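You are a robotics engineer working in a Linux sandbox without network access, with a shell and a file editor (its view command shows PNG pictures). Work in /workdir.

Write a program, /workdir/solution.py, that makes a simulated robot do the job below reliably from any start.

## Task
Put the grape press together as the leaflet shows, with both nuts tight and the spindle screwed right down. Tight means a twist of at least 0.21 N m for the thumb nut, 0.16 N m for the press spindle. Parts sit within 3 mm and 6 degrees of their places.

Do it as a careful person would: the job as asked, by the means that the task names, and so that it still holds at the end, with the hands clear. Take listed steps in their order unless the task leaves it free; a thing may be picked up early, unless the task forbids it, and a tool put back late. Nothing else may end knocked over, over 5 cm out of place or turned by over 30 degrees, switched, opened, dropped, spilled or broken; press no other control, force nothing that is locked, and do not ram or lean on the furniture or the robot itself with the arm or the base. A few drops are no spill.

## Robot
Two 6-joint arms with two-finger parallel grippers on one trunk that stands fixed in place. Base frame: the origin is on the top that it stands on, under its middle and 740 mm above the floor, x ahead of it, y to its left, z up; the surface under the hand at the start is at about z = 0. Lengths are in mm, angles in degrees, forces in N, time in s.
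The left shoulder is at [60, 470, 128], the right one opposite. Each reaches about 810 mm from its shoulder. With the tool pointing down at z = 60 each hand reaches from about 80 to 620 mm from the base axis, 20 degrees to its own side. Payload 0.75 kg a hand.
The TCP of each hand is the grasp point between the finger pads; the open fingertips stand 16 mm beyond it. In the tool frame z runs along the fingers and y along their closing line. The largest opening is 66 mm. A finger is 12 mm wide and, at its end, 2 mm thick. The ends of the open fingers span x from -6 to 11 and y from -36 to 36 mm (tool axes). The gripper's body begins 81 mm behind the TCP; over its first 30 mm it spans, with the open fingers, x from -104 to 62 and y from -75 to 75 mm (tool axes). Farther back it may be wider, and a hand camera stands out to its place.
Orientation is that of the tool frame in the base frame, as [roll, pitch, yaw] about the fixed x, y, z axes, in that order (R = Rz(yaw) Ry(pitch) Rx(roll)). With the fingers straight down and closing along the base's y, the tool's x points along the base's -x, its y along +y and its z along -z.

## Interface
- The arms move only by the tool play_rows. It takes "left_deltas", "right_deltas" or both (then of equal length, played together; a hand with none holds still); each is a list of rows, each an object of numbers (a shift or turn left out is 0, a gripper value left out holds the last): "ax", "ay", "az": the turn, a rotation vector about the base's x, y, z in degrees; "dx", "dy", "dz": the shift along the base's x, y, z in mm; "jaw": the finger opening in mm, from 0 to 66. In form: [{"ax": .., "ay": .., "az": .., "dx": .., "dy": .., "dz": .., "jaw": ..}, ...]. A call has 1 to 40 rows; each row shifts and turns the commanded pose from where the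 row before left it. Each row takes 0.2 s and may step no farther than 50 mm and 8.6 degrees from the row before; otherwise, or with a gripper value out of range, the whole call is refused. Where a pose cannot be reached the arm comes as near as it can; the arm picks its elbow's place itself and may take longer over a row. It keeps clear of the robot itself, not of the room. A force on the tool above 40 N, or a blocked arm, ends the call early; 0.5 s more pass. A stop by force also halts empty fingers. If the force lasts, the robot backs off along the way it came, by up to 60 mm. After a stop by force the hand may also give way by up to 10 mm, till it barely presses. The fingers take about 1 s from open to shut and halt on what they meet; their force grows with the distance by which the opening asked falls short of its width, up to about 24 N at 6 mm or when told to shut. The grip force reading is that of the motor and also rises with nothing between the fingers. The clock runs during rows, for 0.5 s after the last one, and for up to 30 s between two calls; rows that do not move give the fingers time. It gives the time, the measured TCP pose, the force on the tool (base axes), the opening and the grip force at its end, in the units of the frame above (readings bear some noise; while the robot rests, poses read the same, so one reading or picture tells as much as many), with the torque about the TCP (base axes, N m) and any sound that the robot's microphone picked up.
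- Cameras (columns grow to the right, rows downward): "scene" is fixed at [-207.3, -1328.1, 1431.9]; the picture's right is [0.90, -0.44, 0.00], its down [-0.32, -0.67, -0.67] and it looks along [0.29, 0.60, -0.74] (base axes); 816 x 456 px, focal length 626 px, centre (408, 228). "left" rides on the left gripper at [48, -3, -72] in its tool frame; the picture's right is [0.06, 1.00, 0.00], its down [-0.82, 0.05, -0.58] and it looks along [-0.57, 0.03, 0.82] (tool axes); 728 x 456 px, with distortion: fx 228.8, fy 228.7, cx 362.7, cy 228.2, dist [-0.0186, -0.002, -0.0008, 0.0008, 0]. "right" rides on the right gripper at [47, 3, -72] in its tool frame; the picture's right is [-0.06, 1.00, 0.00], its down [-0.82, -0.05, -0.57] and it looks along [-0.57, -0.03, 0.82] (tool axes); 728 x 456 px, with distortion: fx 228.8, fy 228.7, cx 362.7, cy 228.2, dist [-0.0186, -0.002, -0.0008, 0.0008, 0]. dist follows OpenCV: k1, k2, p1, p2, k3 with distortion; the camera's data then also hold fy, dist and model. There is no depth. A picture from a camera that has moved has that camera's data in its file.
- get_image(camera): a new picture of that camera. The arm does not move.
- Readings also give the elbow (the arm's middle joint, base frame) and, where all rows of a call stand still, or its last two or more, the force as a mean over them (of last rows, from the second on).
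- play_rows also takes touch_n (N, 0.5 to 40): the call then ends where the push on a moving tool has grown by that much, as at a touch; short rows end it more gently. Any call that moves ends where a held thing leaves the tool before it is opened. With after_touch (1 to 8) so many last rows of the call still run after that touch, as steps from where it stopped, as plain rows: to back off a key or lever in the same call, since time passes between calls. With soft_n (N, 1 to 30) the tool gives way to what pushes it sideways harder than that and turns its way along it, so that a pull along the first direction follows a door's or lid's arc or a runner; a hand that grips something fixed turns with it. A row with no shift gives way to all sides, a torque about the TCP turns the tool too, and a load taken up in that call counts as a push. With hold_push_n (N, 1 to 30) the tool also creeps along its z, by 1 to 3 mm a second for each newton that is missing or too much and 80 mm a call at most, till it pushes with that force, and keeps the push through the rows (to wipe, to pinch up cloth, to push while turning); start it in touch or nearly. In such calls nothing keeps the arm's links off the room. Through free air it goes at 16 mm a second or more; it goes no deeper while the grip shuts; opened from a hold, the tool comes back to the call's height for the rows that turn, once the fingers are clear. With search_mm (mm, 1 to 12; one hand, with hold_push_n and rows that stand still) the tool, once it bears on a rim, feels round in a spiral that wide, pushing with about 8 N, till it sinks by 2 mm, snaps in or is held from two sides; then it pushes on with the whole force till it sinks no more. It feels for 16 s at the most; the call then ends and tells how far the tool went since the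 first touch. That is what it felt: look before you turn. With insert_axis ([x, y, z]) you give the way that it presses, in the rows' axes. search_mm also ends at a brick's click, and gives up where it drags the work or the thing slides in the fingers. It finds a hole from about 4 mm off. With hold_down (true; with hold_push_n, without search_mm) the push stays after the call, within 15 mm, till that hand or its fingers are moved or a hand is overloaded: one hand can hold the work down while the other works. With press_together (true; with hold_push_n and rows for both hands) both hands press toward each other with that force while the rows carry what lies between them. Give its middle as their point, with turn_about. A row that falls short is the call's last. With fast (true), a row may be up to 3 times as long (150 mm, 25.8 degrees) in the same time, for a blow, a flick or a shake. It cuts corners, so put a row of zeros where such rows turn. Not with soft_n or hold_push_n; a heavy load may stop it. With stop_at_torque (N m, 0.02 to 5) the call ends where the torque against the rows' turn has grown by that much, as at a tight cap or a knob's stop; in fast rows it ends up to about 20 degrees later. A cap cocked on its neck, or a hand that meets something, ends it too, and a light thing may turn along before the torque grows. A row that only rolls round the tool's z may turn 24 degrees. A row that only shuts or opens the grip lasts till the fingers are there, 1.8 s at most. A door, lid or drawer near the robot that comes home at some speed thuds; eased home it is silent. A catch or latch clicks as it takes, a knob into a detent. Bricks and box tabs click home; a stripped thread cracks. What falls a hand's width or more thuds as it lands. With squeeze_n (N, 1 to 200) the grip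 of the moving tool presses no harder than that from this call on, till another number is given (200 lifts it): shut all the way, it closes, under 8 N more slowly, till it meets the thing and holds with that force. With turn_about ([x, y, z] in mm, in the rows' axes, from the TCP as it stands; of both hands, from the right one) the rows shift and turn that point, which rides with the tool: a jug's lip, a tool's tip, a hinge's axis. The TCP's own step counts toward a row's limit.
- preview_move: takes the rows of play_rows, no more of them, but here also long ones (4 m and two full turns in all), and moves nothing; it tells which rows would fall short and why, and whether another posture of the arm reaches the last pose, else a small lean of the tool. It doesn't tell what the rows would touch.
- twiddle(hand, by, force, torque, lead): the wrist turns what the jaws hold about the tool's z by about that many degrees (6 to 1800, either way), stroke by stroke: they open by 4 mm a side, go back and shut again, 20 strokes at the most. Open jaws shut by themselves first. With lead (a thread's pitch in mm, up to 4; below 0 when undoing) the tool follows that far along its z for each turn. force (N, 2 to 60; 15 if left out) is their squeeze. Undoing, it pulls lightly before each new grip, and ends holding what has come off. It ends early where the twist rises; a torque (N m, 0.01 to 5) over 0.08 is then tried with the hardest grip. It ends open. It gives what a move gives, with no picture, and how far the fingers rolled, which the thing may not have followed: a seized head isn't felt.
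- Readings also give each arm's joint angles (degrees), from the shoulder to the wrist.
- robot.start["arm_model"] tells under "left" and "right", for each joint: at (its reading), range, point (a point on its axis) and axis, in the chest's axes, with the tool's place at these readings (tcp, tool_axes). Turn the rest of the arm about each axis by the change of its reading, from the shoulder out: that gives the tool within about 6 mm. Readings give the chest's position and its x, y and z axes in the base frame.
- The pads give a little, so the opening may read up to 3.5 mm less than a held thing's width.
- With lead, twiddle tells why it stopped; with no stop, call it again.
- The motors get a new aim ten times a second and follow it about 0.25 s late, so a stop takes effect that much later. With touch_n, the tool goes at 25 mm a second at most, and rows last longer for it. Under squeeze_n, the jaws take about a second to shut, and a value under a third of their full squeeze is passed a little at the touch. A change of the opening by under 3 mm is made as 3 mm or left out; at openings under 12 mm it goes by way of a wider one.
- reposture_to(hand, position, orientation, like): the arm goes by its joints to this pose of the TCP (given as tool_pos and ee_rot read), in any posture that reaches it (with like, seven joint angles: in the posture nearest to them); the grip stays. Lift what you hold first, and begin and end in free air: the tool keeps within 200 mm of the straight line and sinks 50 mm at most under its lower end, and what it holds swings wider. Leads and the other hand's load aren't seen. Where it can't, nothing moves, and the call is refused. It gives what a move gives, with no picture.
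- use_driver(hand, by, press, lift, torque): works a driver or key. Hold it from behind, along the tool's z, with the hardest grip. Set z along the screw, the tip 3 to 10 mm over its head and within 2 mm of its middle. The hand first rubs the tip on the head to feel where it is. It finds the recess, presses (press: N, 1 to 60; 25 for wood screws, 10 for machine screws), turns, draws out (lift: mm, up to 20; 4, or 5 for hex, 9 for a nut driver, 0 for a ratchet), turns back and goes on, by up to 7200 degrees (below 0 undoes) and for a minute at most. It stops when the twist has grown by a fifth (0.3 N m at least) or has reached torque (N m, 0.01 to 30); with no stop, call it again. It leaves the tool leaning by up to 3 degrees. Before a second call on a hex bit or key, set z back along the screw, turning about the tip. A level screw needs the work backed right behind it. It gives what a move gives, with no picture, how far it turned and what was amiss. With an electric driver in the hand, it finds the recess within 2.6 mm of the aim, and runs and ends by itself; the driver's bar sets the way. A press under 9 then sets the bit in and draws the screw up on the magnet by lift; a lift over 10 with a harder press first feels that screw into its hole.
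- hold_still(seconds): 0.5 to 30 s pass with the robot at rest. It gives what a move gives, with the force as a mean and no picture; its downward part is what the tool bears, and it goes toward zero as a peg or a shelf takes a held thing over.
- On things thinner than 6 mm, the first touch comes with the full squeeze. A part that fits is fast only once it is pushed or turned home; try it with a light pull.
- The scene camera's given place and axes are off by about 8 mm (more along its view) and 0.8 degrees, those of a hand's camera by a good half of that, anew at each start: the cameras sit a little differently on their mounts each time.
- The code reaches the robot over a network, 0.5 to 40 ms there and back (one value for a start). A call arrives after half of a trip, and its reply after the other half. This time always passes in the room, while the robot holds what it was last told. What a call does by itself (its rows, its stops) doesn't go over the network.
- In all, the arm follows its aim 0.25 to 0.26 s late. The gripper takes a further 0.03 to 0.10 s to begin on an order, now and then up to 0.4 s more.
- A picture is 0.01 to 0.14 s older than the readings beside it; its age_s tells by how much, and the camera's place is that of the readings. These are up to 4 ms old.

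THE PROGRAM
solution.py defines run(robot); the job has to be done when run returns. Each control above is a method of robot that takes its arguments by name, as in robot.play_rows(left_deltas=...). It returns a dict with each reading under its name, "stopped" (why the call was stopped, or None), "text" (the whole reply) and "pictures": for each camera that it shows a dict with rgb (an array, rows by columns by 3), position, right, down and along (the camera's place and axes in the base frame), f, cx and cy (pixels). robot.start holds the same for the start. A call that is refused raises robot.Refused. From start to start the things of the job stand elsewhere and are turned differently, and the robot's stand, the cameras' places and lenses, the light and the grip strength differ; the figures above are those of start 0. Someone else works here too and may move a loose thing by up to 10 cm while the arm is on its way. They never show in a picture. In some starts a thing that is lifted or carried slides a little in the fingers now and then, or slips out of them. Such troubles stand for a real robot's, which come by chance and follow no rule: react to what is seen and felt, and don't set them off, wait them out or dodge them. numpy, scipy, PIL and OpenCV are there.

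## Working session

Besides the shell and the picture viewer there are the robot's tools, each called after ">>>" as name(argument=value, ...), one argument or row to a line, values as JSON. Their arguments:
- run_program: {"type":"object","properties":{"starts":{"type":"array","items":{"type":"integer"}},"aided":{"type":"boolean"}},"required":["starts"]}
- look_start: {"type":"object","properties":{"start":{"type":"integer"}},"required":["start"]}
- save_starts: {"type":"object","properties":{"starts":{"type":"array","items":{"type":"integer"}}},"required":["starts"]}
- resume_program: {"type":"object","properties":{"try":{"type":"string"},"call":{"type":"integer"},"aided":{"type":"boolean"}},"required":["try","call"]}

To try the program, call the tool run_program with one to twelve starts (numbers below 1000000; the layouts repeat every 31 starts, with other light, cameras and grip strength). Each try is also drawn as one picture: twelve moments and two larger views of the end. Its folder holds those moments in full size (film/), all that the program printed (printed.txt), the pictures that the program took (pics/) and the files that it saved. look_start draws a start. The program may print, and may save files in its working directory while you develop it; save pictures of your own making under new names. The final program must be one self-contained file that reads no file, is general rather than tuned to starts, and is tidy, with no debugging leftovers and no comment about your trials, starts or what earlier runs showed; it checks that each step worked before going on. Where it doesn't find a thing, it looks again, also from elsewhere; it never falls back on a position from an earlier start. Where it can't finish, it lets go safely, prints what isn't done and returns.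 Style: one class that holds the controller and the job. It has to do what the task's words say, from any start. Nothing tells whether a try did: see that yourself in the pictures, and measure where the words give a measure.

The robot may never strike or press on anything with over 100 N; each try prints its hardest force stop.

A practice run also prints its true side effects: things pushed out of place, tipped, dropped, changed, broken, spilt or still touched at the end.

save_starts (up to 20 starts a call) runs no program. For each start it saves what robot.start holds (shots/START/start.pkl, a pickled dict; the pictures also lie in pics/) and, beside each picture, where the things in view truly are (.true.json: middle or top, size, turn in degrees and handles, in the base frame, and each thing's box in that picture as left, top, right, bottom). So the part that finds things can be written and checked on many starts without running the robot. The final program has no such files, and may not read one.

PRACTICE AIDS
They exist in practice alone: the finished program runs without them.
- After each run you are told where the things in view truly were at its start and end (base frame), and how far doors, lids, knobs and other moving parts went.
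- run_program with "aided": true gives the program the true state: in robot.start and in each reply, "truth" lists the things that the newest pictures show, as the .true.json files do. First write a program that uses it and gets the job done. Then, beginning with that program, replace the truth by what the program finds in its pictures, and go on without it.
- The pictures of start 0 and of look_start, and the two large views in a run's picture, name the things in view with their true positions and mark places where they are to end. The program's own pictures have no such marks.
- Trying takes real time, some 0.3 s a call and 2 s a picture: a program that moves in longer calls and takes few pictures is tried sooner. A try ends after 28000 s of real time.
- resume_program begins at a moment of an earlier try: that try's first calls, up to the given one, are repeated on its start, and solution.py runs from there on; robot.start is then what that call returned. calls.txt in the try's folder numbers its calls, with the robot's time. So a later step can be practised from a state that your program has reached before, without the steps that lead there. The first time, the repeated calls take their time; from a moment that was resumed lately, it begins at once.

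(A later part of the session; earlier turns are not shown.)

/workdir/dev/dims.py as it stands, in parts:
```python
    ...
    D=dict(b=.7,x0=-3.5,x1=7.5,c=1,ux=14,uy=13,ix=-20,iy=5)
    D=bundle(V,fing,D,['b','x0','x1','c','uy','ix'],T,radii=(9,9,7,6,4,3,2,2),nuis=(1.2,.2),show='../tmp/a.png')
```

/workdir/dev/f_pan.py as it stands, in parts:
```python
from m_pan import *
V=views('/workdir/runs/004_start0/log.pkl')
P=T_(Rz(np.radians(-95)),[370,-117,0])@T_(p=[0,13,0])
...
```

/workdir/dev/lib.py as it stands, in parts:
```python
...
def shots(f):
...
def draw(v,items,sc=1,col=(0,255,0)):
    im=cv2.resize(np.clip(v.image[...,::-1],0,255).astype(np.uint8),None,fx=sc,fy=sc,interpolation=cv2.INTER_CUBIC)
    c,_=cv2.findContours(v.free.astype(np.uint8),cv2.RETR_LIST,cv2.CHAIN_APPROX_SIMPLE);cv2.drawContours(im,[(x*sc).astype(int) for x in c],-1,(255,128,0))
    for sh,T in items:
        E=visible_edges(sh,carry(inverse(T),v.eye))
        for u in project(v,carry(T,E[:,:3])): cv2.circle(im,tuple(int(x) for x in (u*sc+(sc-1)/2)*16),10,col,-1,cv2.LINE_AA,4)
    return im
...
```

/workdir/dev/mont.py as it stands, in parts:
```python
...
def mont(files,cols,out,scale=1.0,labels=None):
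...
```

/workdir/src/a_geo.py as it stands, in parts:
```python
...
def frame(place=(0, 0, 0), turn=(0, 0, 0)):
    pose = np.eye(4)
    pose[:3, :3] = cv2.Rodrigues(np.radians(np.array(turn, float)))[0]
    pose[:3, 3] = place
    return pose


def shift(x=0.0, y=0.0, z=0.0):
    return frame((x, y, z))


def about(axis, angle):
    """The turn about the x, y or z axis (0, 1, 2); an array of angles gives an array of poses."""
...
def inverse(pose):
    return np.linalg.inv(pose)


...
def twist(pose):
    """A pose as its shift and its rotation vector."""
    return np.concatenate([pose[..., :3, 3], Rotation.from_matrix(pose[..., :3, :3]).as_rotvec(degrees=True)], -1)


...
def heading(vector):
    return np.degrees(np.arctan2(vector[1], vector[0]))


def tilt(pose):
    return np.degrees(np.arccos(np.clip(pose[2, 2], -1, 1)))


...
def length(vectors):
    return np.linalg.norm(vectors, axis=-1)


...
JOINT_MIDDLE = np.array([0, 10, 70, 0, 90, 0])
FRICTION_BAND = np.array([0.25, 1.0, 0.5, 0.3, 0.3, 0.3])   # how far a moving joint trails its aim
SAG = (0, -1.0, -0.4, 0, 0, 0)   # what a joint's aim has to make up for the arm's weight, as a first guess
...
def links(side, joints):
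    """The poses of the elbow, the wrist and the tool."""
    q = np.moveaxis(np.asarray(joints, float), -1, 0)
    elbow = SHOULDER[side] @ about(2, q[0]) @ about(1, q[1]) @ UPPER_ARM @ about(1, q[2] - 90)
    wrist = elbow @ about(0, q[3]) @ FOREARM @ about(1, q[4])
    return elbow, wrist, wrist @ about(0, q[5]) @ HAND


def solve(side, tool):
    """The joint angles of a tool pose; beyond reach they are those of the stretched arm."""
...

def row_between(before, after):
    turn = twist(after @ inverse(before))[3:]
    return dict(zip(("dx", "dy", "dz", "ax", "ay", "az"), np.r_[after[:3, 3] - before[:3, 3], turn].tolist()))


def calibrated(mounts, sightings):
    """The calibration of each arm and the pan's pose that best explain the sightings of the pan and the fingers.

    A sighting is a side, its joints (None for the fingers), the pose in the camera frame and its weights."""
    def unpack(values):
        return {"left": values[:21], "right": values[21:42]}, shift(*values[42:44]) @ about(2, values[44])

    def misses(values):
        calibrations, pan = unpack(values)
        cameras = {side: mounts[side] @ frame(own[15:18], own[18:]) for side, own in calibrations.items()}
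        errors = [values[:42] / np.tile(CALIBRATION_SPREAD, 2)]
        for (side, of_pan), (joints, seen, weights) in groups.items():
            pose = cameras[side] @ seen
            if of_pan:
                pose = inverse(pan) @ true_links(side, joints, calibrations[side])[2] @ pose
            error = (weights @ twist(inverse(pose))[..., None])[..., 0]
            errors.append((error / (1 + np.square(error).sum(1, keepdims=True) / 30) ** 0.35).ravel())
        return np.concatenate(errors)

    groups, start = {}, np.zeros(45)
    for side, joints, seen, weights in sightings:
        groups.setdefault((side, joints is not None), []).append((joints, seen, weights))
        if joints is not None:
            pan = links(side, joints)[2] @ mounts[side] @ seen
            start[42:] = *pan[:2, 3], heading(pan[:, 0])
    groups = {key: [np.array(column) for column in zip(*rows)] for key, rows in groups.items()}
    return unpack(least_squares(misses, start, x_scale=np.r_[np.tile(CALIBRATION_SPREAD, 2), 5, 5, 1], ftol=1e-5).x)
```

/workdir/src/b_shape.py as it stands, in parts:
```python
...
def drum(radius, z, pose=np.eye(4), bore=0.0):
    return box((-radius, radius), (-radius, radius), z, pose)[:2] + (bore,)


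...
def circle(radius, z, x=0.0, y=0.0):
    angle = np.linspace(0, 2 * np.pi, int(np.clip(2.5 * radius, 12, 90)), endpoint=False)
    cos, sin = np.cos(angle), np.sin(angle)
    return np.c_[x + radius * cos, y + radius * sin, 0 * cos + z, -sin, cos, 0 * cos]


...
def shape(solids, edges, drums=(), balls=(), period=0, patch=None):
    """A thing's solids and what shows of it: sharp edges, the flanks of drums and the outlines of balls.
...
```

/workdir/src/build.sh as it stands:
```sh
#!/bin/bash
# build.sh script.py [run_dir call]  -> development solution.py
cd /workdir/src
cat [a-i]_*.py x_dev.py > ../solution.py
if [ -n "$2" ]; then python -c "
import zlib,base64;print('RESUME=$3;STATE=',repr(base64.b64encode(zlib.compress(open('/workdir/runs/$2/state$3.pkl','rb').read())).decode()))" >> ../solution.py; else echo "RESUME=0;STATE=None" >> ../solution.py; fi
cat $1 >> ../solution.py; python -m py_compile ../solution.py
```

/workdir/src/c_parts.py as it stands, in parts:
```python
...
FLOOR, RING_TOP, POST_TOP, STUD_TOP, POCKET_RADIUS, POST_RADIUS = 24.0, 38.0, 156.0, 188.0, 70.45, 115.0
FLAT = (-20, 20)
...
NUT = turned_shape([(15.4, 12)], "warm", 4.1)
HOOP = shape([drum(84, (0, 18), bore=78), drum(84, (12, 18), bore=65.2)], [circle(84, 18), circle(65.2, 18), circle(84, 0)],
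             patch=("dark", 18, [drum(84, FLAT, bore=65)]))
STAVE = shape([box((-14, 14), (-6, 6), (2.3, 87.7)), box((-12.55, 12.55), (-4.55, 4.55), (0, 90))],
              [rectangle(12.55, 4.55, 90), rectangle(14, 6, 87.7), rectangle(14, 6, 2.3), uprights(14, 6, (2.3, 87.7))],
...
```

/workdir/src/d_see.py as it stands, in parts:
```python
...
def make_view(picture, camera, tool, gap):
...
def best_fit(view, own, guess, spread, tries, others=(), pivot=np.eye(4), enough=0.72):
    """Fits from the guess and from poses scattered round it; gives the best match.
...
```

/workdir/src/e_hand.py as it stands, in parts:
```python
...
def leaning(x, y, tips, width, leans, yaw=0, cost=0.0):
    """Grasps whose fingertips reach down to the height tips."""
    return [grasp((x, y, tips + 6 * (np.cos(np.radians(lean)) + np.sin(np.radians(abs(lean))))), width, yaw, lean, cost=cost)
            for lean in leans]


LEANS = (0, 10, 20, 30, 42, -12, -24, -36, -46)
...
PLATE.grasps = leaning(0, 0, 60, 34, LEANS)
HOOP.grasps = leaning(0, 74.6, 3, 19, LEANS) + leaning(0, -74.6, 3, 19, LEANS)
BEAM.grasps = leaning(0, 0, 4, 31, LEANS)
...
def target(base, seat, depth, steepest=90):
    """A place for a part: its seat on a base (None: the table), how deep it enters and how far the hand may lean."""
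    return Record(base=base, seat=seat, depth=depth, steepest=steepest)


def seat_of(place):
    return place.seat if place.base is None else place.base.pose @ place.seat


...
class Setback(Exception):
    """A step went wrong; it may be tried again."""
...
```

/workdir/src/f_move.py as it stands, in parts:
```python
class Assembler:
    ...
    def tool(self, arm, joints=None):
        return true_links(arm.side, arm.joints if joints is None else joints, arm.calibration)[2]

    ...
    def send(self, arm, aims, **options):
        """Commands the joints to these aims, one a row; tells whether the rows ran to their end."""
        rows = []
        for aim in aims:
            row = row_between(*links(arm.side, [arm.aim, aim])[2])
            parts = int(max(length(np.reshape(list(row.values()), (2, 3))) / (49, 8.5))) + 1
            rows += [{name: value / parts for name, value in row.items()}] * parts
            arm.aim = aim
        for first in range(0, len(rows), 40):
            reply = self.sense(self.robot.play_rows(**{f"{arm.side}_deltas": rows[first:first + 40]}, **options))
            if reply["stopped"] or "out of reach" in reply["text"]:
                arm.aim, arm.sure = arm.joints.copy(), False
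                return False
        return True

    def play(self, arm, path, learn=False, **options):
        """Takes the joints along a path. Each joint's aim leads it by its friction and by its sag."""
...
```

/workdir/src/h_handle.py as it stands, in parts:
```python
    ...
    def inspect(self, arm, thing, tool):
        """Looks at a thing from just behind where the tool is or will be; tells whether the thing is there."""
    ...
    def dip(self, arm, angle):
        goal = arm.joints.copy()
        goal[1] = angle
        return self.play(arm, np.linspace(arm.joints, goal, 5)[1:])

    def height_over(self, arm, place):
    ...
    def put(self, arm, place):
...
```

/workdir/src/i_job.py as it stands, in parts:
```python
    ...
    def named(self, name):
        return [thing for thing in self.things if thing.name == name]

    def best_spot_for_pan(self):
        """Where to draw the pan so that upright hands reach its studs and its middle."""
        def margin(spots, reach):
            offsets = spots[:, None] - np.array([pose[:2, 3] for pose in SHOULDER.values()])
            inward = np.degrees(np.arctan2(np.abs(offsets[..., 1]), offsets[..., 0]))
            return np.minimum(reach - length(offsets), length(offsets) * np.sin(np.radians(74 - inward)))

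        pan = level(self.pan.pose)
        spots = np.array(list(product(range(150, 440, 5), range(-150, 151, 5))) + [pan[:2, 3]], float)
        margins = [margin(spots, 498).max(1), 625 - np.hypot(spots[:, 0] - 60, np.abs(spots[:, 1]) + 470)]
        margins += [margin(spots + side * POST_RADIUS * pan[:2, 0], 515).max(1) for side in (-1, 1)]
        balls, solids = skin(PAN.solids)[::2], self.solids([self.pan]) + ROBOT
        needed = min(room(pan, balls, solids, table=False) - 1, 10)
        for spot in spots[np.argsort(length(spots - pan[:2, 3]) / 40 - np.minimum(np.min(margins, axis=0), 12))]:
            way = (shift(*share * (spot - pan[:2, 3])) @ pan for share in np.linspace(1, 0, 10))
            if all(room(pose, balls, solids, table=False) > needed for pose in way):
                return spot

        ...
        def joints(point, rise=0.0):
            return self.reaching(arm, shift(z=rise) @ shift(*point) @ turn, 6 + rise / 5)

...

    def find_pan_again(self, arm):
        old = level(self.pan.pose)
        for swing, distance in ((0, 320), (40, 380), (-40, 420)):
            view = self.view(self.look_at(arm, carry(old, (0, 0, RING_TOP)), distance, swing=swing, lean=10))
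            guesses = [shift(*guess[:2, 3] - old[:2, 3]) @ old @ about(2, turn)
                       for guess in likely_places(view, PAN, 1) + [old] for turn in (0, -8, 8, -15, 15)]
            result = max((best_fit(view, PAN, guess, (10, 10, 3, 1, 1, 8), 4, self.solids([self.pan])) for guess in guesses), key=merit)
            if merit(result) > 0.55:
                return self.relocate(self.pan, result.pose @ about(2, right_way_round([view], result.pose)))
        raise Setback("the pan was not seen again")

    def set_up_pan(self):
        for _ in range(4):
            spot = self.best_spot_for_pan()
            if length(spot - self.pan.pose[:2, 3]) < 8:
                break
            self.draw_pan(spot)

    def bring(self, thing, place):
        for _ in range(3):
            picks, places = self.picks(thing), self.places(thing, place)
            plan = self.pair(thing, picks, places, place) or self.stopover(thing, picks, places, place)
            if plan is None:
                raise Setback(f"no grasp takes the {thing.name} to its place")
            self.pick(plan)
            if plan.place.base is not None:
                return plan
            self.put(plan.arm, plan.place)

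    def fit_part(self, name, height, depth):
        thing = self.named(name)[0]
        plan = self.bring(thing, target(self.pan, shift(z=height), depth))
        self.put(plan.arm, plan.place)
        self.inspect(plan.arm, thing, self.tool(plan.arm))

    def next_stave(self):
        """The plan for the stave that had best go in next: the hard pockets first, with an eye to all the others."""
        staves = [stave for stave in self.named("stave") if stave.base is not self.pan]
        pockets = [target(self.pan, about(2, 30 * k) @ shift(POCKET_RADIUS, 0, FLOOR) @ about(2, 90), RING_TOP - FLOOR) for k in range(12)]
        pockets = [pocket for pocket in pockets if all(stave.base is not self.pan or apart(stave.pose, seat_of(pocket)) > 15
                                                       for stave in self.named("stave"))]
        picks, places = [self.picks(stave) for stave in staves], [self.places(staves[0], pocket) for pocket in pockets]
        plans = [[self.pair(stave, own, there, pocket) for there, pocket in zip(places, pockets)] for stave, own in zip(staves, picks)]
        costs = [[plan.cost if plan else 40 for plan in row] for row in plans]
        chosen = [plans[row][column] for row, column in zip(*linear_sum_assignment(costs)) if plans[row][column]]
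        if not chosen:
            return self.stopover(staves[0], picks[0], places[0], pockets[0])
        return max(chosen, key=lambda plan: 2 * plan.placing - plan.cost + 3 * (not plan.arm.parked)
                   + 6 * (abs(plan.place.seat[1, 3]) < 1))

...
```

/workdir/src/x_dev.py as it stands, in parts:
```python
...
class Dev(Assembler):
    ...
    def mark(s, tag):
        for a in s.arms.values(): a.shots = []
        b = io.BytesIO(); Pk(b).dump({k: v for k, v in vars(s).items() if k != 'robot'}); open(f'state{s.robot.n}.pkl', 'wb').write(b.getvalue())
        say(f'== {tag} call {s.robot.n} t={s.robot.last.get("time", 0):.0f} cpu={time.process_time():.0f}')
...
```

```bash
cd /workdir/src; python - <<'E'
s=open('a_geo.py').read()
old=s[s.index("def row_between"):s.index("def calibrated")]
s=s.replace(old,'''def rows_between(pose, goal):
    """Rows that lead from one commanded pose to another, rounded as the robot does it, and the pose they end in."""
    def step():
        return np.r_[goal[:3, 3] - pose[:3, 3], twist(goal @ inverse(pose))[3:]]

    rows = []
    for parts in range(int(max(length(step().reshape(2, 3)) / (49, 8.5))) + 1, 0, -1):
        row = np.r_[(step()[:3] / parts).round(1), (step()[3:] / parts).round(2)]
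        pose = frame(pose[:3, 3] + row[:3], row[3:]) @ shift(*-pose[:3, 3]) @ pose
        rows.append(dict(zip(("dx", "dy", "dz", "ax", "ay", "az"), row.tolist())))
    return rows, pose


''')
s=s.replace("np.array([0.25, 1.0, 0.5, 0.3, 0.3, 0.3])","np.array([0.13, 0.8, 0.25, 0.15, 0.2, 0.2])")
open('a_geo.py','w').write(s)
s=open('f_move.py').read()
old=s[s.index("        rows = []\n        for aim in aims:"):s.index("        for first in range(0, len(rows), 40)")]
s=s.replace(old,'''        rows, command = [], links(arm.side, arm.aim)[2]
        for aim in aims:
            more, command = rows_between(command, links(arm.side, aim)[2])
            rows += more
        arm.aim = solve(arm.side, command)
''')
open('f_move.py','w').write(s)
s=open('i_job.py').read()
old=s[s.index("    def best_spot_for_pan"):s.index("    def find_pan_again")]
open('/workdir/dev/old_draw_pan.txt','w').write(old)
s=s.replace(old,'')
old=s[s.index("    def set_up_pan"):s.index("    def bring")]
s=s.replace(old,'')
open('i_job.py','w').write(s)
s=open('h_handle.py').read()
s=s.replace('''        goal = arm.joints.copy()
        goal[1] = angle
        return self.play(arm, np.linspace(arm.joints, goal, 5)[1:])
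''','''        """Turns the shoulder alone."""
        goal = arm.joints.copy()
        goal[1] = angle
        return self.play(arm, np.linspace(arm.joints, goal, 5)[1:])
''')
open('h_handle.py','w').write(s)
E
ls /workdir/runs/004_start0 | head -20; ls /workdir/runs/004_start0/pics | grep -c png; cat /workdir/dev/mont.py
```

```text
calls.txt
film
film.png
log.pkl
pics
printed.txt
solution.py
61
import sys,cv2,numpy as np
def mont(files,cols,out,scale=1.0,labels=None):
    ims=[cv2.imread(f) if isinstance(f,str) else f for f in files]
    ims=[cv2.resize(i,None,fx=scale,fy=scale,interpolation=cv2.INTER_AREA if scale<1 else cv2.INTER_CUBIC) for i in ims]
    h=max(i.shape[0] for i in ims);w=max(i.shape[1] for i in ims)
    rows=(len(ims)+cols-1)//cols
    M=np.zeros((rows*h,cols*w,3),np.uint8)
    for k,i in enumerate(ims):
        M[k//cols*h:k//cols*h+i.shape[0],k%cols*w:k%cols*w+i.shape[1]]=i
        l=labels[k] if labels else (files[k][-28:] if isinstance(files[k],str) else str(k))
        cv2.putText(M,l,(k%cols*w+3,k//cols*h+14),0,0.45,(0,255,255),1)
    cv2.imwrite(out,M)
if __name__=='__main__':
    mont(sys.argv[4:],int(sys.argv[2]),sys.argv[1],float(sys.argv[3]))
```

```bash
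cd /workdir/dev; cat > t.py <<'E'
from lib import *
S=[s for s in shots('/workdir/runs/004_start0/log.pkl') if s]
ims=[]
for i,s in enumerate(S):
    im=cv2.resize(s.pic['rgb'][:300,:,::-1],None,fx=0.28,fy=0.28,interpolation=cv2.INTER_AREA).copy();cv2.putText(im,str(i),(3,14),0,0.5,(0,255,0),1);ims.append(im)
while len(ims)%7: ims.append(ims[0]*0)
cv2.imwrite('../tmp/a.png',np.vstack([np.hstack(ims[k:k+7]) for k in range(0,len(ims),7)]))
E
python t.py
```

```text
(no output)
```

View /workdir/tmp/a.png

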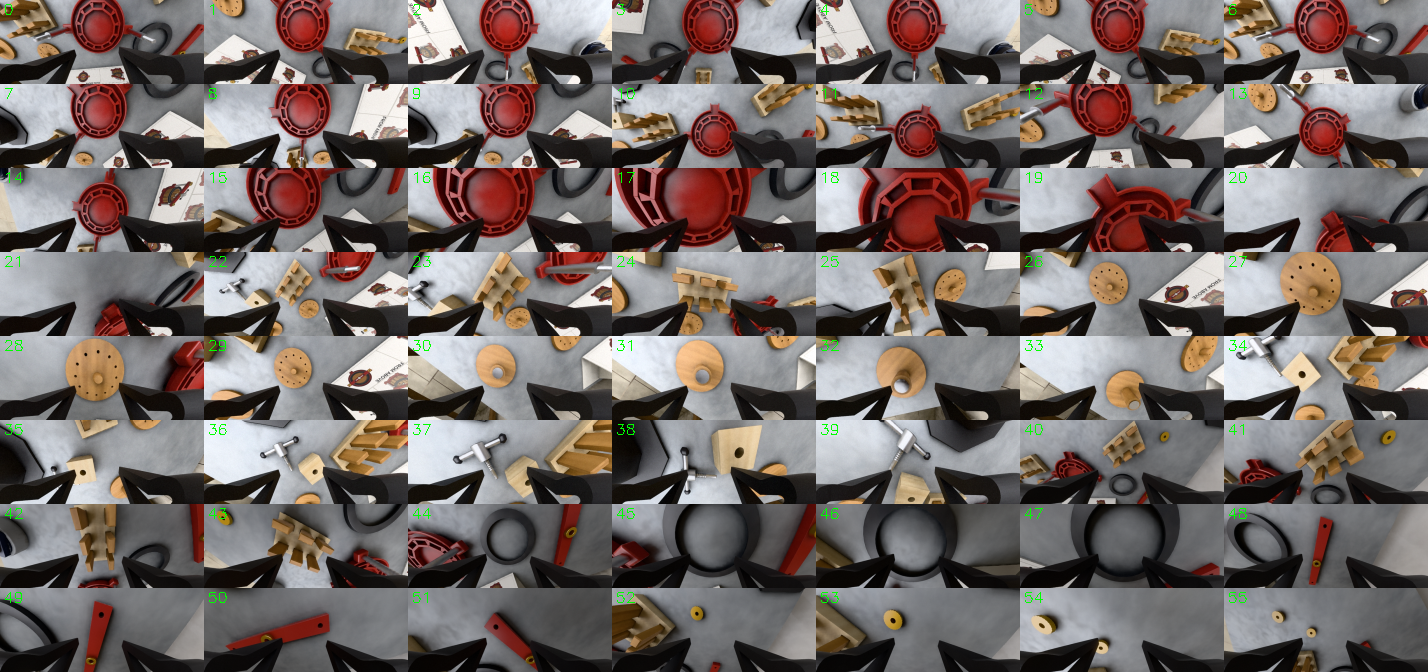

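```bash
cd /workdir/dev; cat > t.py <<'E'
from lib import *
S=[s for s in shots('/workdir/runs/004_start0/log.pkl') if s]
def c(i,x,y,w,h,g=1.0,rot=False):
    im=S[i].pic['rgb'][y:y+h,x:x+w,::-1]; im=(255*(im/255.)**g).astype(np.uint8)
    im=cv2.resize(im,(470,int(470*h/w)),interpolation=cv2.INTER_CUBIC); return im[::-1,::-1] if rot else im
mont([c(48,0,0,260,220,0.5),c(46,150,0,400,330,0.5),c(54,90,70,130,110),c(37,150,30,260,220),c(38,170,100,260,220),c(12,0,0,260,220)],3,'../tmp/a.png',labels=['']*6)
E
python t.py
```

```text
(no output)
```

View /workdir/tmp/a.png

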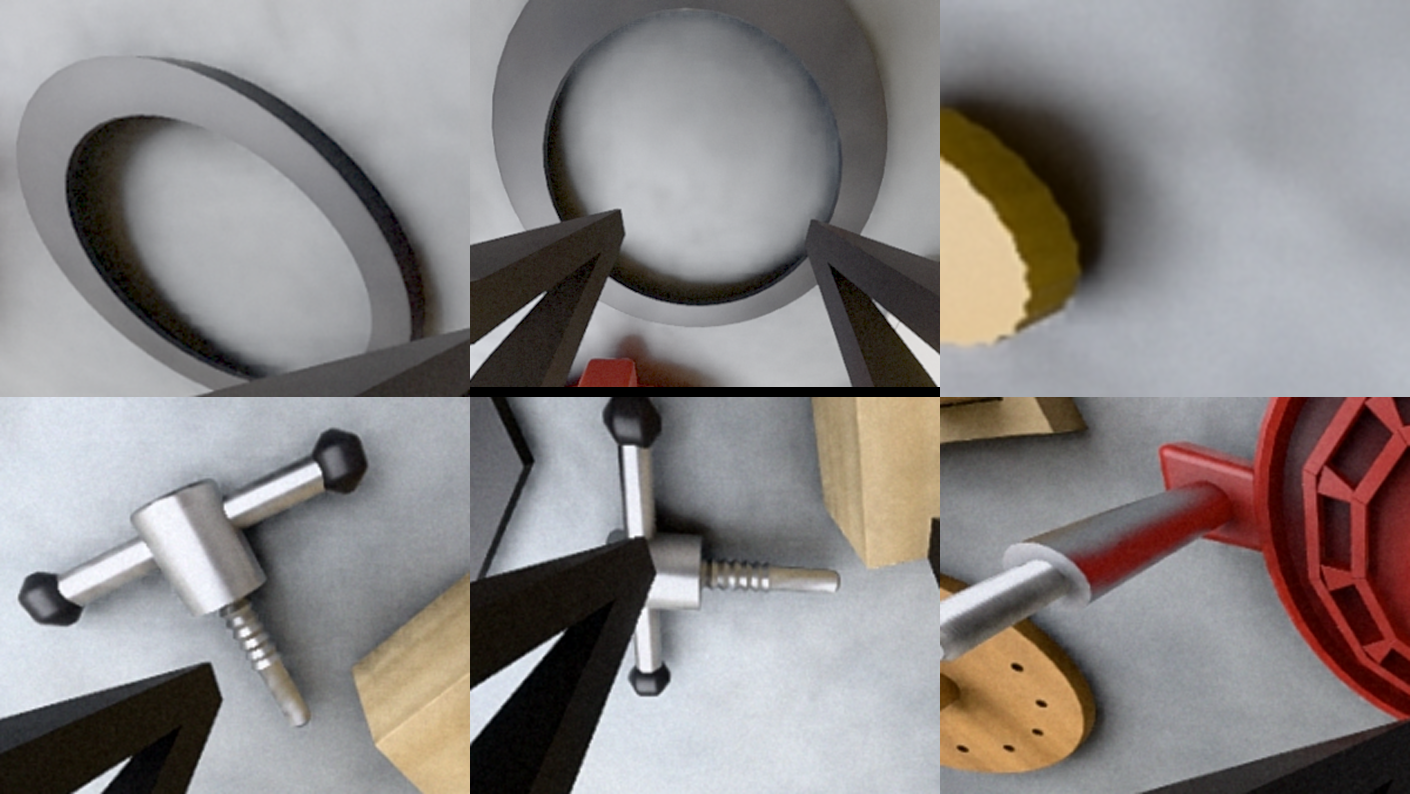

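```bash
cd /workdir/src; python - <<'E'
s=open('c_parts.py').read()
old=s[s.index("HOOP = shape("):s.index("STAVE = shape(")]
s=s.replace(old,'''HOOP = shape([drum(84, (0, 18), bore=80), drum(84, (14, 18), bore=65.2)], [circle(84, 18), circle(65.2, 18), circle(84, 0)],
             period=30, patch=("dark", 18, [drum(84, FLAT, bore=65)]))
''')
open('c_parts.py','w').write(s)
s=open('e_hand.py').read()
s=s.replace("HOOP.grasps = leaning(0, 74.6, 3, 19, LEANS) + leaning(0, -74.6, 3, 19, LEANS)","HOOP.grasps = leaning(0, 74.6, 8, 19, LEANS) + leaning(0, -74.6, 8, 19, LEANS)")
open('e_hand.py','w').write(s)
s=open('i_job.py').read()
old=s[s.index("    def fit_part"):s.index("    def next_stave")]
s=s.replace(old,'''    def fit_part(self, name, seat, depth):
        thing = self.named(name)[0]
        self.finish(self.bring(thing, target(self.pan, seat, depth)))

    def finish(self, plan):
        """Puts the held part in its place and makes sure that it sits there."""
        self.put(plan.arm, plan.place)
        seen = self.inspect(plan.arm, plan.thing, self.tool(plan.arm))
        off = inverse(seat_of(plan.place)) @ plan.thing.pose
        if not seen or length(off[:3, 3]) > 3.5 or tilt(off) > 4:
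            raise Setback(f"the {plan.thing.name} does not sit in its place")
        plan.thing.pose, plan.thing.firm = seat_of(plan.place), True

''')
s=s.replace('''        self.put(plan.arm, plan.place)
        self.inspect(plan.arm, plan.thing, self.tool(plan.arm))
''','''        self.finish(plan)
''')
open('i_job.py','w').write(s)
E
cat > s1.py <<'E'
def script(d):
    for t in d.things:
        if t.base is d.pan:
            t.firm = True
            if t.name == 'stave': k = round(heading((inverse(d.pan.pose) @ t.pose)[:, 3]) / 30); t.pose = d.pan.pose @ about(2, 30 * k) @ shift(POCKET_RADIUS, 0, FLOOR) @ about(2, 90)
            else: t.pose = d.pan.pose @ shift(z=FLOOR)
    for a in d.arms.values(): a.sure = False
    d.fit_part('hoop', shift(z=100) @ about(2, 15), 14); d.mark('hoop')
    d.fit_part('pressing plate', shift(z=57.3), 61); d.mark('plate')
E
./build.sh s1.py 016_start0 1024
```

```text
(no output)
```

>>> resume_program(
  try="016_start0",
  call=1024,
)

```text
start 0: the program ran to its end; ended at 1321 s after 146 calls; force stops 1, the hardest at 40 N; side effects: gp hoop is still touched; picture: runs/018_start0/film.png
truly, at the start (base frame, mm): grape press pan middle [370.0, -117.0, 94.0], turned -95.0 degrees; drain board middle [478.0, -384.0, 17.0], turned 18.0 degrees; oak stave middle [191.0, 150.0, 51.0], turned -55.0 degrees; oak stave middle [218.0, 112.0, 51.0], turned -55.0 degrees; oak stave middle [244.0, 75.0, 51.0], turned -55.0 degrees; oak stave middle [235.0, 181.0, 51.0], turned -55.0 degrees; oak stave middle [262.0, 143.0, 51.0], turned -55.0 degrees; oak stave middle [288.0, 106.0, 51.0], turned -55.0 degrees; oak stave middle [293.0, -326.0, 51.0], turned -78.0 degrees; oak stave middle [303.0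, -370.0, 51.0], turned -78.0 degrees; oak stave middle [313.0, -415.0, 51.0], turned -78.0 degrees; oak stave middle [346.0, -314.0, 51.0], turned -78.0 degrees; oak stave middle [356.0, -359.0, 51.0], turned -78.0 degrees; oak stave middle [366.0, -404.0, 51.0], turned -78.0 degrees; basket hoop middle [458.0, 128.0, 9.0], turned -90.0 degrees; pressing plate middle [428.0, -632.0, 43.0], turned 34.0 degrees
truly, at the end (base frame, mm): grape press pan middle [366.0, -110.0, 94.0], turned -99.0 degrees; drain board middle [377.0, -113.0, 41.0], turned 64.0 degrees; oak stave middle [295.0, -70.0, 46.0], turned -42.0 degrees; oak stave middle [352.0, -47.0, 69.0], turned -159.0 degrees; oak stave middle [332.0, -169.0, 69.0], turned 141.0 degrees; oak stave middle [312.0, -138.0, 82.0], turned -65.0 degrees; oak stave middle [197.0, -127.0, 6.0], turned 71.0 degrees; oak stave middle [446.0, -123.0, 69.0], turned 81.0 degrees; oak stave middle [432.0, -156.0, 69.0], turned -129.0 degrees; oak stave middle [442.0, -87.0, 69.0], turned -69.0 degrees; oak stave middle [402.0, -177.0, 69.0], turned 21.0 degrees; oak stave middle [421.0, -57.0, 69.0], turned -39.0 degrees; oak stave middle [366.0, -181.0, 69.0], turned 172.0 degrees; basket hoop middle [376.0, -112.0, 137.0], turned -140.0 degrees; pressing plate middle [428.0, -632.0, 43.0], turned 34.0 degrees; press crossbar middle [519.0, 301.0, 14.0], turned 165.0 degrees
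FAILED 1170 Setback('the hoop does not go in')
```

```bash
cd /workdir/runs/018_start0; cut -c1-170 log.txt | head -70
```

```text
1024 pick hoop left at [466.3 127.5  -2. ] w 19 tilt 30 cost 5.4 to [ 382.9 -111.3   99.4]
1025 reposture_to  | stops so far: 1, the hardest at 40 N
    fit 1027 group 0.85/0.76 d [-0.6  1.6 -0.1  0.4  0.1 -0. ] at [465.6 129.   -0.1]
1038   gap 16.9
    fit 1040 HOOP 0.38/0.23 d [-0.6  0.3 -1.5 -0.9  0.1  0.3] at [ 382.4 -108.5  124.5]
    fit 1040 HOOP 0.74/0.20 d [-5.1  2.1  1.3  0.2 -0.3  0.6] at [ 381.1 -104.   127.4]
    fit 1040 group 0.53/0.38 d [ 0.2  0.5 -1.2  0.6  0.1 -0. ] at [ 383.9 -111.2   -1.2]
    fit 1042 HOOP 0.77/0.21 d [-0.1 -0.   0.1 -0.  -0.   0. ] at [ 381.1 -111.6  120.4]
    fit 1042 group 0.54/0.33 d [ 0.9  0.3 -0.8  0.8 -0.1 -0.1] at [ 384.1 -112.1   -0.8]
1046   line_up 4 calls; miss [ 0.1  0.5 -0.8] ang [-0.5 -0.2  0.2] bias [-0.1 -2.4 -0.8  0.1  0.1  0.4]
1047   height 21.3 of 14 off [ 1.1 -1.6] F [2.3, -3.3, 1.5] gap 16.9
1048   height 19.5 of 14 off [ 1.2 -1.3] F [-0.1, -1.8, 2.6] gap 16.9
    fit 1050 HOOP 0.75/0.21 d [-0.1 -0.   0.1 -0.1 -0.   0.1] at [ 383.3 -112.3  122. ]
    fit 1050 group 0.52/0.34 d [-0.7 -0.5 -1.1  0.6 -0.1  0. ] at [ 383.8 -111.3   -1.1]
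1053   line_up 3 calls; miss [ 0.1 -0.4  0.8] ang [-0.6 -0.5  0.1] bias [-0.1 -2.4 -0.3  0.1  0.1  0.4]
1054   height 16.0 of 14 off [-0.3  0.9] F [-5.4, 10.2, -3.1] gap 16.9
1055   height 14.8 of 14 off [-0.4  0.5] F [-5.0, 11.1, -0.8] gap 16.9
    fit 1057 HOOP 0.82/0.21 d [-0.1 -0.   0.  -0.1 -0.1  0. ] at [ 382.6 -110.2  117.3]
    fit 1057 group 0.53/0.33 d [-0.5  0.  -1.4  0.7  0.   0.1] at [ 383.9 -110.9   -1.4]
1060   line_up 3 calls; miss [ 0.1  0.3 -0.4] ang [-0.5 -0.4  0. ] bias [-0.1 -2.4 -0.5  0.1  0.1  0.4]
1061   height 18.8 of 14 off [0.  0.3] F [-2.7, 4.9, -0.3] gap 16.9
1062   height 16.5 of 14 off [0.7 0. ] F [2.0, -3.4, 2.3] gap 16.9
    fit 1064 HOOP 0.79/0.21 d [-0.1  0.  -0.  -0.  -0.   0.1] at [ 383.  -110.9  118.9]
    fit 1064 group 0.54/0.34 d [ 0.6  0.3 -1.2  0.7 -0.1  0. ] at [ 384.1 -111.6   -1.2]
1067   line_up 3 calls; miss [-0.1  0.1 -0.2] ang [-0.5 -0.3  0.1] bias [-0.1 -2.4 -0.3  0.1  0.1  0.4]
1068   height 15.0 of 14 off [-1.1  2.7] F [-6.6, 13.8, -3.8] gap 16.9
1069   height 14.6 of 14 off [-0.6  1.4] F [-3.3, 6.3, 1.5] gap 16.9
    fit 1071 HOOP 0.85/0.21 d [-0.2  0.  -0.  -0.   0.   0.1] at [ 381.9 -108.   115.8]
    fit 1071 group 0.54/0.32 d [-0.1  0.  -1.1  0.7 -0.  -0.1] at [ 384.1 -111.4   -1.1]
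1072   line_up 1 calls; miss [ 0.4 -0.2  0.7] ang [-1.  -0.5  0.4] bias [-0.1 -2.2 -0.4  0.1  0.1  0.4]
    fit 1073 HOOP 0.78/0.21 d [-0.2  0.   0.  -0.1  0.1  0.1] at [ 383.8 -112.2  123.7]
    fit 1073 group 0.52/0.35 d [ 0.9  0.4  0.5  0.6 -0.2 -0. ] at [ 384.4 -112.3    0.5]
    fit 1073 group 0.51/0.35 d [ 0.9  0.4  0.5  0.6 -0.2 -0. ] at [ 384.4 -112.4    0.5]
1073   line_up 0 calls; miss [ 0.3 -0.2  0.6] ang [-1.  -0.5  0.4] bias [-0.1 -2.2 -0.4  0.1  0.1  0.4]
1074   height 17.1 of 14 off [ 1.5 -1.8] F [-6.5, 11.7, -2.3] gap 16.9
1075   height 15.0 of 14 off [ 1.4 -2.6] F [1.9, -3.7, 2.8] gap 16.9
    fit 1077 HOOP 0.81/0.21 d [-0.2  0.  -0.1 -0.1 -0.   0.1] at [ 383.4 -114.1  117.5]
    fit 1077 group 0.51/0.33 d [ 0.1 -0.5 -1.5  0.6 -0.1 -0. ] at [ 383.6 -111.5   -1.5]
    fit 1077 group 0.51/0.33 d [ 0.2 -0.5 -1.5  0.6 -0.1 -0.1] at [ 383.6 -111.5   -1.5]
1080   line_up 3 calls; miss [-0.   0.4 -0.7] ang [-0.4 -0.2  0.2] bias [ 0.  -2.6 -0.4  0.1  0.1  0.4]
1081   height 15.0 of 14 off [1.  1.1] F [3.2, -4.1, 1.3] gap 16.9
1082   height 15.0 of 14 off [0.8 0.8] F [0.7, -1.7, 1.3] gap 16.9
    fit 1084 HOOP 0.82/0.21 d [-0.2  0.1 -0.1 -0.1  0.1  0.1] at [ 383.7 -109.6  117.6]
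    fit 1084 group 0.54/0.33 d [ 0.3 -0.4 -0.9  0.7 -0.1  0. ] at [ 383.7 -111.6   -0.9]
1086   line_up 2 calls; miss [-0.2  0.4 -1. ] ang [-0.6 -0.5  0.2] bias [ 0.  -2.6 -0.7  0.1  0.1  0.4]
1087   height 22.0 of 14 off [2.8 0. ] F [-6.3, 13.6, -3.2] gap 16.9
1088   height 19.4 of 14 off [ 2.3 -0.3] F [-3.4, 5.3, -0.8] gap 16.9
    fit 1090 HOOP 0.82/0.21 d [-0.3  0.  -0.1 -0.1  0.   0.1] at [ 385.2 -111.8  123.6]
    fit 1090 group 0.52/0.35 d [ 0.2 -0.5 -1.2  0.4 -0.   0.3] at [ 383.2 -111.7   -1.2]
    fit 1090 group 0.52/0.35 d [ 0.2 -0.5 -1.2  0.4  0.   0.3] at [ 383.2 -111.7   -1.2]
1095   line_up 5 calls; miss [ 0.  -0.6  1.2] ang [-0.5 -0.1 -0. ] bias [-0.1 -1.3 -0.6  0.1  0.4  0.4]
1096   height 14.2 of 14 off [ 1.9 -3.1] F [2.4, -6.6, 7.5] gap 16.9
1097   height 14.0 of 14 off [ 2.3 -3.4] F [-6.5, 11.0, 3.9] gap 16.9
    fit 1099 HOOP 0.85/0.21 d [-0.2  0.  -0.2 -0.1  0.   0.1] at [ 383.4 -113.6  113.4]
    fit 1099 group 0.51/0.32 d [-0.2 -0.1 -1.3  0.7 -0.  -0.1] at [ 383.6 -111.4   -1.3]
    fit 1099 group 0.52/0.32 d [-0.2 -0.1 -1.3  0.7 -0.  -0.1] at [ 383.6 -111.4   -1.3]
1105   line_up 6 calls; miss [-0.3 -0.3  0.2] ang [-0.3 -0.2  0.2] bias [ 0.  -2.4 -0.6  0.1  0.2  0.4]
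    fit 1106 HOOP 0.82/0.21 d [-0.3  0.1 -0.2 -0.1  0.   0.1] at [ 383.6 -108.5  118.4]
    fit 1106 group 0.55/0.33 d [-0.8 -0.5 -2.1  0.6  0.1  0.1] at [ 383.2 -110.8   -2.1]
1111   line_up 5 calls; miss [-0.4  0.1 -0.5] ang [-0.5 -0.1  0.1] bias [-0.  -2.4 -0.8  0.1  0.2  0.4]
1112   height 22.5 of 14 off [1.7 1.8] F [-2.6, 6.7, -0.6] gap 16.9
1113   height 18.6 of 14 off [1.5 1.7] F [1.8, -2.1, 2.3] gap 16.9
    fit 1115 HOOP 0.82/0.21 d [-0.3  0.1 -0.2 -0.1  0.1  0.1] at [ 382.4 -108.5  119. ]
    fit 1115 group 0.53/0.34 d [ 0.6  0.6 -1.3  0.7 -0.  -0.1] at [ 383.7 -111.5   -1.3]
1121   line_up 6 calls; miss [-0.4 -0.2 -0. ] ang [-0.9 -0.3  0.3] bias [ 0.1 -1.4 -0.8  0.1  0.2  0.4]
1122   height 14.8 of 14 off [2.2 0.3] F [-4.1, 8.4, 2.0] gap 16.9
1123   height 13.9 of 14 off [ 3.4 -1.3] F [0.0, -0.2, 5.6] gap 16.9
    fit 1125 HOOP 0.84/0.21 d [-0.4  0.1 -0.2 -0.2  0.1  0.2] at [ 384.7 -110.1  113.5]
    fit 1125 group 0.54/0.32 d [-0.6  0.  -1.4  0.9  0.1  0.1] at [ 383.8 -111.    -1.4]
1132   line_up 7 calls; miss [ 0.   0.5 -0.8] ang [-0.3  0.3 -0.1] bias [-0.1 -2.  -0.6  0.1  0.2  0.4]
```

```bash
cd /workdir/runs/018_start0; ls v*.png | tr '\n' ' '; python /workdir/dev/mont.py /workdir/tmp/a.png 2 1.0 v1027.png v1040.png v1050.png v1099.png; awk '$1>=1036 && $1<=1056' trace.txt | sed 's/  */ /g; s/play_ //' | cut -c1-160
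```

```text
v1027.png v1040.png v1042.png v1050.png v1057.png v1064.png v1071.png v1073.png v1077.png v1084.png v1090.png v1099.png v1106.png v1115.png v1125.png v1136.png v1150.png v1161.png 1036 l 1 d [-2. 0.3 4.8 -0. 0.1 -0.1] p [428.3 76.4 19.9] q [ 51. 30.2 91.7 -19.5 35.3 41.8] F [-1.6, 1.7, -0.2] T [-0.14, -0.14, -0.01] g 37.0 0.0 
1037 l 1 d [0 0 0 0 0 0] p [428.2 76.2 19.9] q [ 51. 30.2 91.7 -19.5 35.3 41.6] F [0.9, -0.9, -0.3] T [0.0, 0.06, 0.01] g 16.9 24.0 
1038 l 2 d [-0.1 -0.6 26. -0.5 -0.3 -0.1] p [424.9 78.6 27.3] q [ 51. 29.5 90.8 -17.5 38.5 39.9] F [-0.6, 0.1, -7.1] T [-0.2, -0.07, -0.03] g 16.9 23.8 
1039 l 38 d [-123.8 -181.4 99.5 14.1 -22.2 -52.5] p [ 307.1 -108.3 149.9] q [ 63.1 41.9 45.3 12.9 68.2 -19.2] F [-0.6, 2.2, 0.6] T [-0.12, 0.12, 0.03] g 16.9 23
1041 l 1 d [ 0.1 -8.7 -3.5 -1.4 -1. -1.2] p [ 306.7 -114.2 142.1] q [ 63.3 43. 44.9 13.2 66.9 -20.6] F [-3.7, 9.6, -2.6] T [0.18, 0.22, -0.02] g 16.9 23.9 
1043 l 1 d [ 1.7 2.5 12. -1.7 -0.8 0.7] p [ 308.2 -115.7 135.1] q [ 63.3 42.7 46.9 13.2 64.4 -20.7] F [8.0, -16.4, 3.1] T [0.04, 0.19, -0.06] g 16.9 23.9 
1044 l 1 d [-0.1 1.2 4. -0.2 -0.1 0. ] p [ 308.3 -115.5 135.2] q [ 63.3 42.7 47. 13.1 64.3 -20.7] F [8.1, -16.4, 0.0] T [-0.16, -0.02, 0.08] g 16.9 23.8 
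1045 l 1 d [ 0. 0.9 4.1 -0.3 -0.1 0. ] p [ 307.8 -113.4 136.2] q [ 63.2 42.4 47.1 13.2 64.9 -20.7] F [5.6, -11.2, -1.7] T [0.09, 0.12, 0.0] g 16.9 24.1 
1046 l 1 d [ 1.2 -2.3 7. -0.9 -0.5 0. ] p [ 308.7 -114.2 138.9] q [ 63.2 42.2 47.1 13.3 64.5 -20.7] F [2.2, -4.5, -5.0] T [0.07, 0.15, -0.08] g 16.9 23.7 
1047 l 4 d [ 0.8 -1.6 -28.1 2.3 1.1 0. ] p [ 309.6 -116.1 141.3] q [ 63.2 42.2 46.9 13.2 64.1 -20.6] F [2.3, -3.3, 1.5] T [0.16, 0.2, -0.04] g 16.9 24.3 
1048 l 4 d [ 0.1 -0.2 -4.6 0.4 0.2 0. ] p [ 309.7 -115.9 139.7] q [ 63.2 42.5 46.5 13.1 64.5 -20.5] F [-0.1, -1.8, 2.6] T [0.15, 0.24, -0.06] g 16.9 24.0 
1049 l 4 d [-1. 2. 36.1 -2.9 -1.5 0. ] p [ 309. -115.1 142.9] q [ 63.3 42.3 46.3 13.1 65. -20.5] F [-0.3, -1.0, -6.8] T [-0.19, -0.01, 0.08] g 16.9 24.1 
1051 l 1 d [-0.3 0.6 -1.8 0.2 0.1 0. ] p [ 309.1 -115.2 143.9] q [ 63.3 42.2 46.3 13.1 65. -20.7] F [8.5, -16.7, -0.2] T [0.23, 0.19, 0.01] g 16.9 24.0 
1052 l 1 d [-0.3 0.6 -2. 0.2 0.1 0. ] p [ 308.9 -115.2 142.7] q [ 63.3 42.1 46.8 13.2 64.5 -20.7] F [10.1, -18.7, 0.3] T [0.19, 0.15, -0.06] g 16.9 24.2 
1053 l 1 d [-0.5 1. -2.9 0.4 0.2 0. ] p [ 308.7 -114.3 141.6] q [ 63.3 42. 47.1 13.1 64.6 -20.7] F [5.1, -12.0, -2.2] T [-0.12, 0.01, 0.05] g 16.9 23.9 
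1054 l 4 d [ 0.8 -1.5 -31.9 2.6 1.3 0. ] p [ 308.2 -113.3 136.1] q [ 63.2 42.2 47.7 13.1 64.3 -20.6] F [-5.4, 10.2, -3.1] T [-0.12, 0.04, 0.06] g 16.9 24.1 
1055 l 4 d [ 0.1 -0.1 -4.9 0.4 0.2 0. ] p [ 308.2 -113.7 135.2] q [ 63.2 42.3 47.6 13.2 64.4 -20.5] F [-5.0, 11.1, -0.8] T [-0.22, -0.01, 0.01] g 16.9 23.7 
1056 l 4 d [-0.8 1.6 35.9 -2.9 -1.5 0. ] p [ 308.2 -113. 138.5] q [ 63.2 42. 47.5 13.1 64.4 -20.8] F [9.0, -17.4, 0.3] T [0.2, 0.2, 0.0] g 16.9 24.2 
```

View /workdir/tmp/a.png

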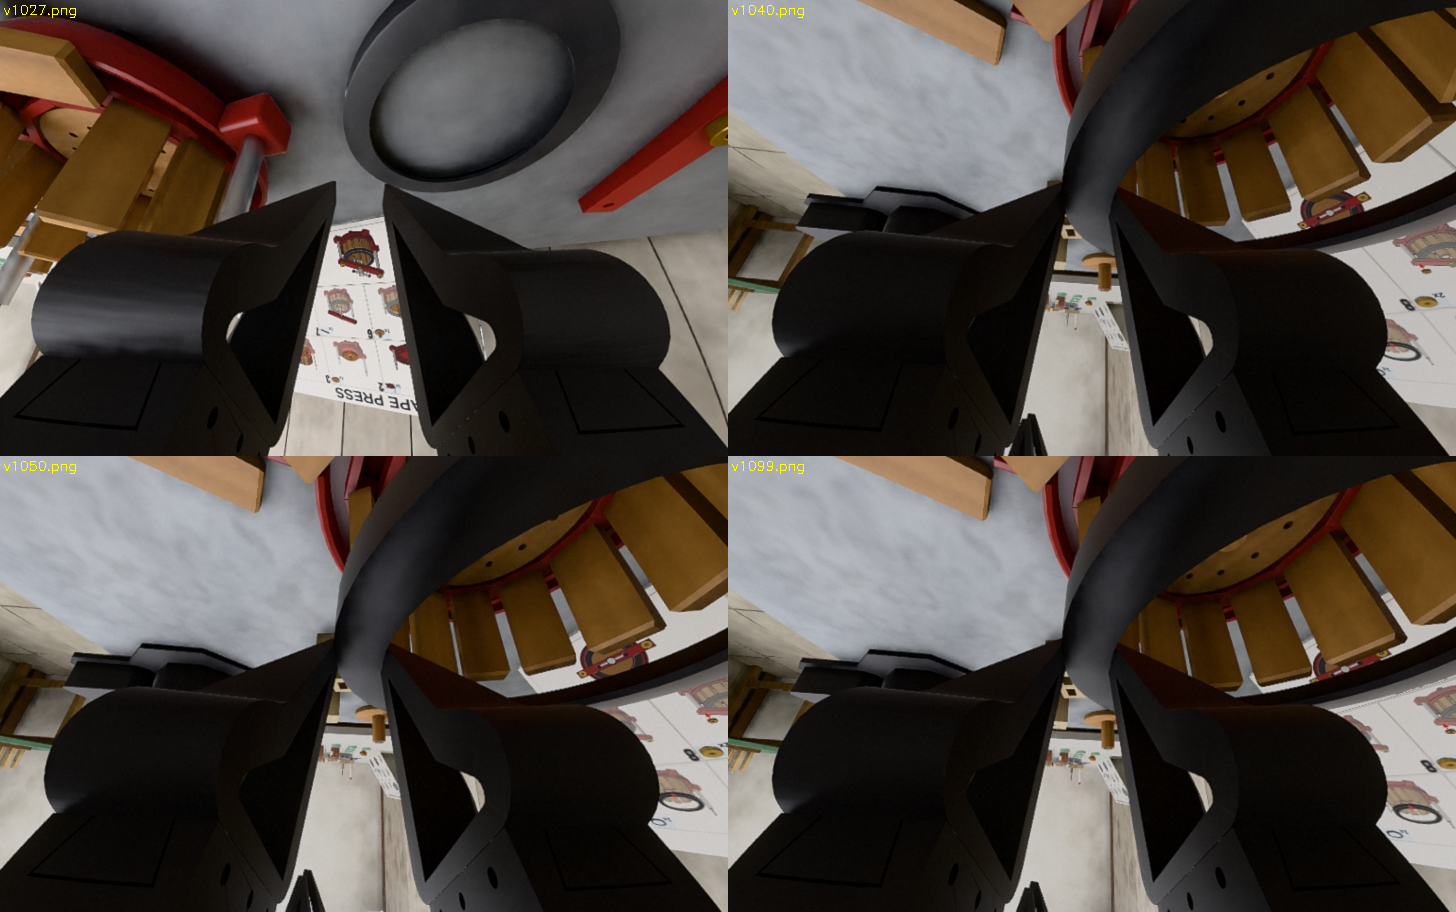

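```bash
cd /workdir/dev; cat >> lib.py <<'E'
class Run:
    def __init__(s,name):
        s.dir=glob.glob(f'/workdir/runs/{name}*')[0]; s.meta,s.fits=pickle.load(open(s.dir+'/meta.pkl','rb'))
    def view(s,n):
        m=s.meta[n]; p=dict(m['pic'],rgb=cv2.imread(f'{s.dir}/v{n}.png')[...,::-1]); v=make_view(p,m['camera'],m['tool'],m['gap']); v.tool=m['tool']; v.grip=m['grip']; v.n=n; return v
    def show(s,n,sc=1,only=None):
        v=s.view(n); items=[(globals()[f[2]] if f[1] is None else shape([],[f[1]]),f[4]) for f in s.fits if f[0]==n and (only is None or f[2]==only)]
        return draw(v,items,sc)
E
cat > t.py <<'E'
from lib import *
r=Run('018');v=r.view(1040);G=v.tool@v.grip;ims=[]
PAD=np.array([3.5,0,10]);piv=inverse(v.grip)@shift(*PAD)
best=[]
for roll in(-15,-10,-5,0,5,10,15):
  for pit in(-10,0,10):
    g=v.tool@shift(*PAD)@about(1,pit+30)@about(0,roll)@about(1,-30)@shift(*-PAD)@v.grip
    f=best_fit(v,HOOP,g,(3,1,3,4,4,3),3,pivot=piv)
    if f.pose is not None: best.append((f.match*f.share,f.match,f.share,roll,pit,f.pose))
best.sort(key=lambda b:-b[0])
for b in best[:6]: print(np.round(b[:5],2),b[5][:3,3],b[5][:3,2],tilt(b[5]))
print(G[:3,3],v.tool[:3,3])
v.image=255*(v.image/255)**0.55
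cv2.imwrite('../tmp/a.png',draw(v,[(HOOP,best[0][5])],2))
E
python t.py
```

```text
[0.13 0.51 0.25 5.   0.  ] [ 379.98 -106.37  121.14] [ 0.08 -0.02  1.  ] 4.570666454254501
[ 0.13  0.39  0.33 10.    0.  ] [ 377.69 -110.99  113.2 ] [ 0.18 -0.01  0.98] 10.181784533958272
[ 0.11  0.32  0.35 15.    0.  ] [ 377.59 -112.23  112.31] [0.23 0.02 0.97] 13.403993379531345
[  0.09   0.45   0.19 -10.   -10.  ] [ 383.62 -109.27  138.62] [-0.17  0.13  0.98] 11.990785579427865
[  0.09   0.28   0.31  10.   -10.  ] [ 379.9  -112.39  114.73] [0.14 0.19 0.97] 13.522620772116307
[0.08 0.37 0.22 0.   0.  ] [ 382.32 -110.21  126.13] [-0.03 -0.01  1.  ] 1.5421909220714491
[ 382.5  -109.25  126.02] [ 308.38 -116.51  153.4 ]
```

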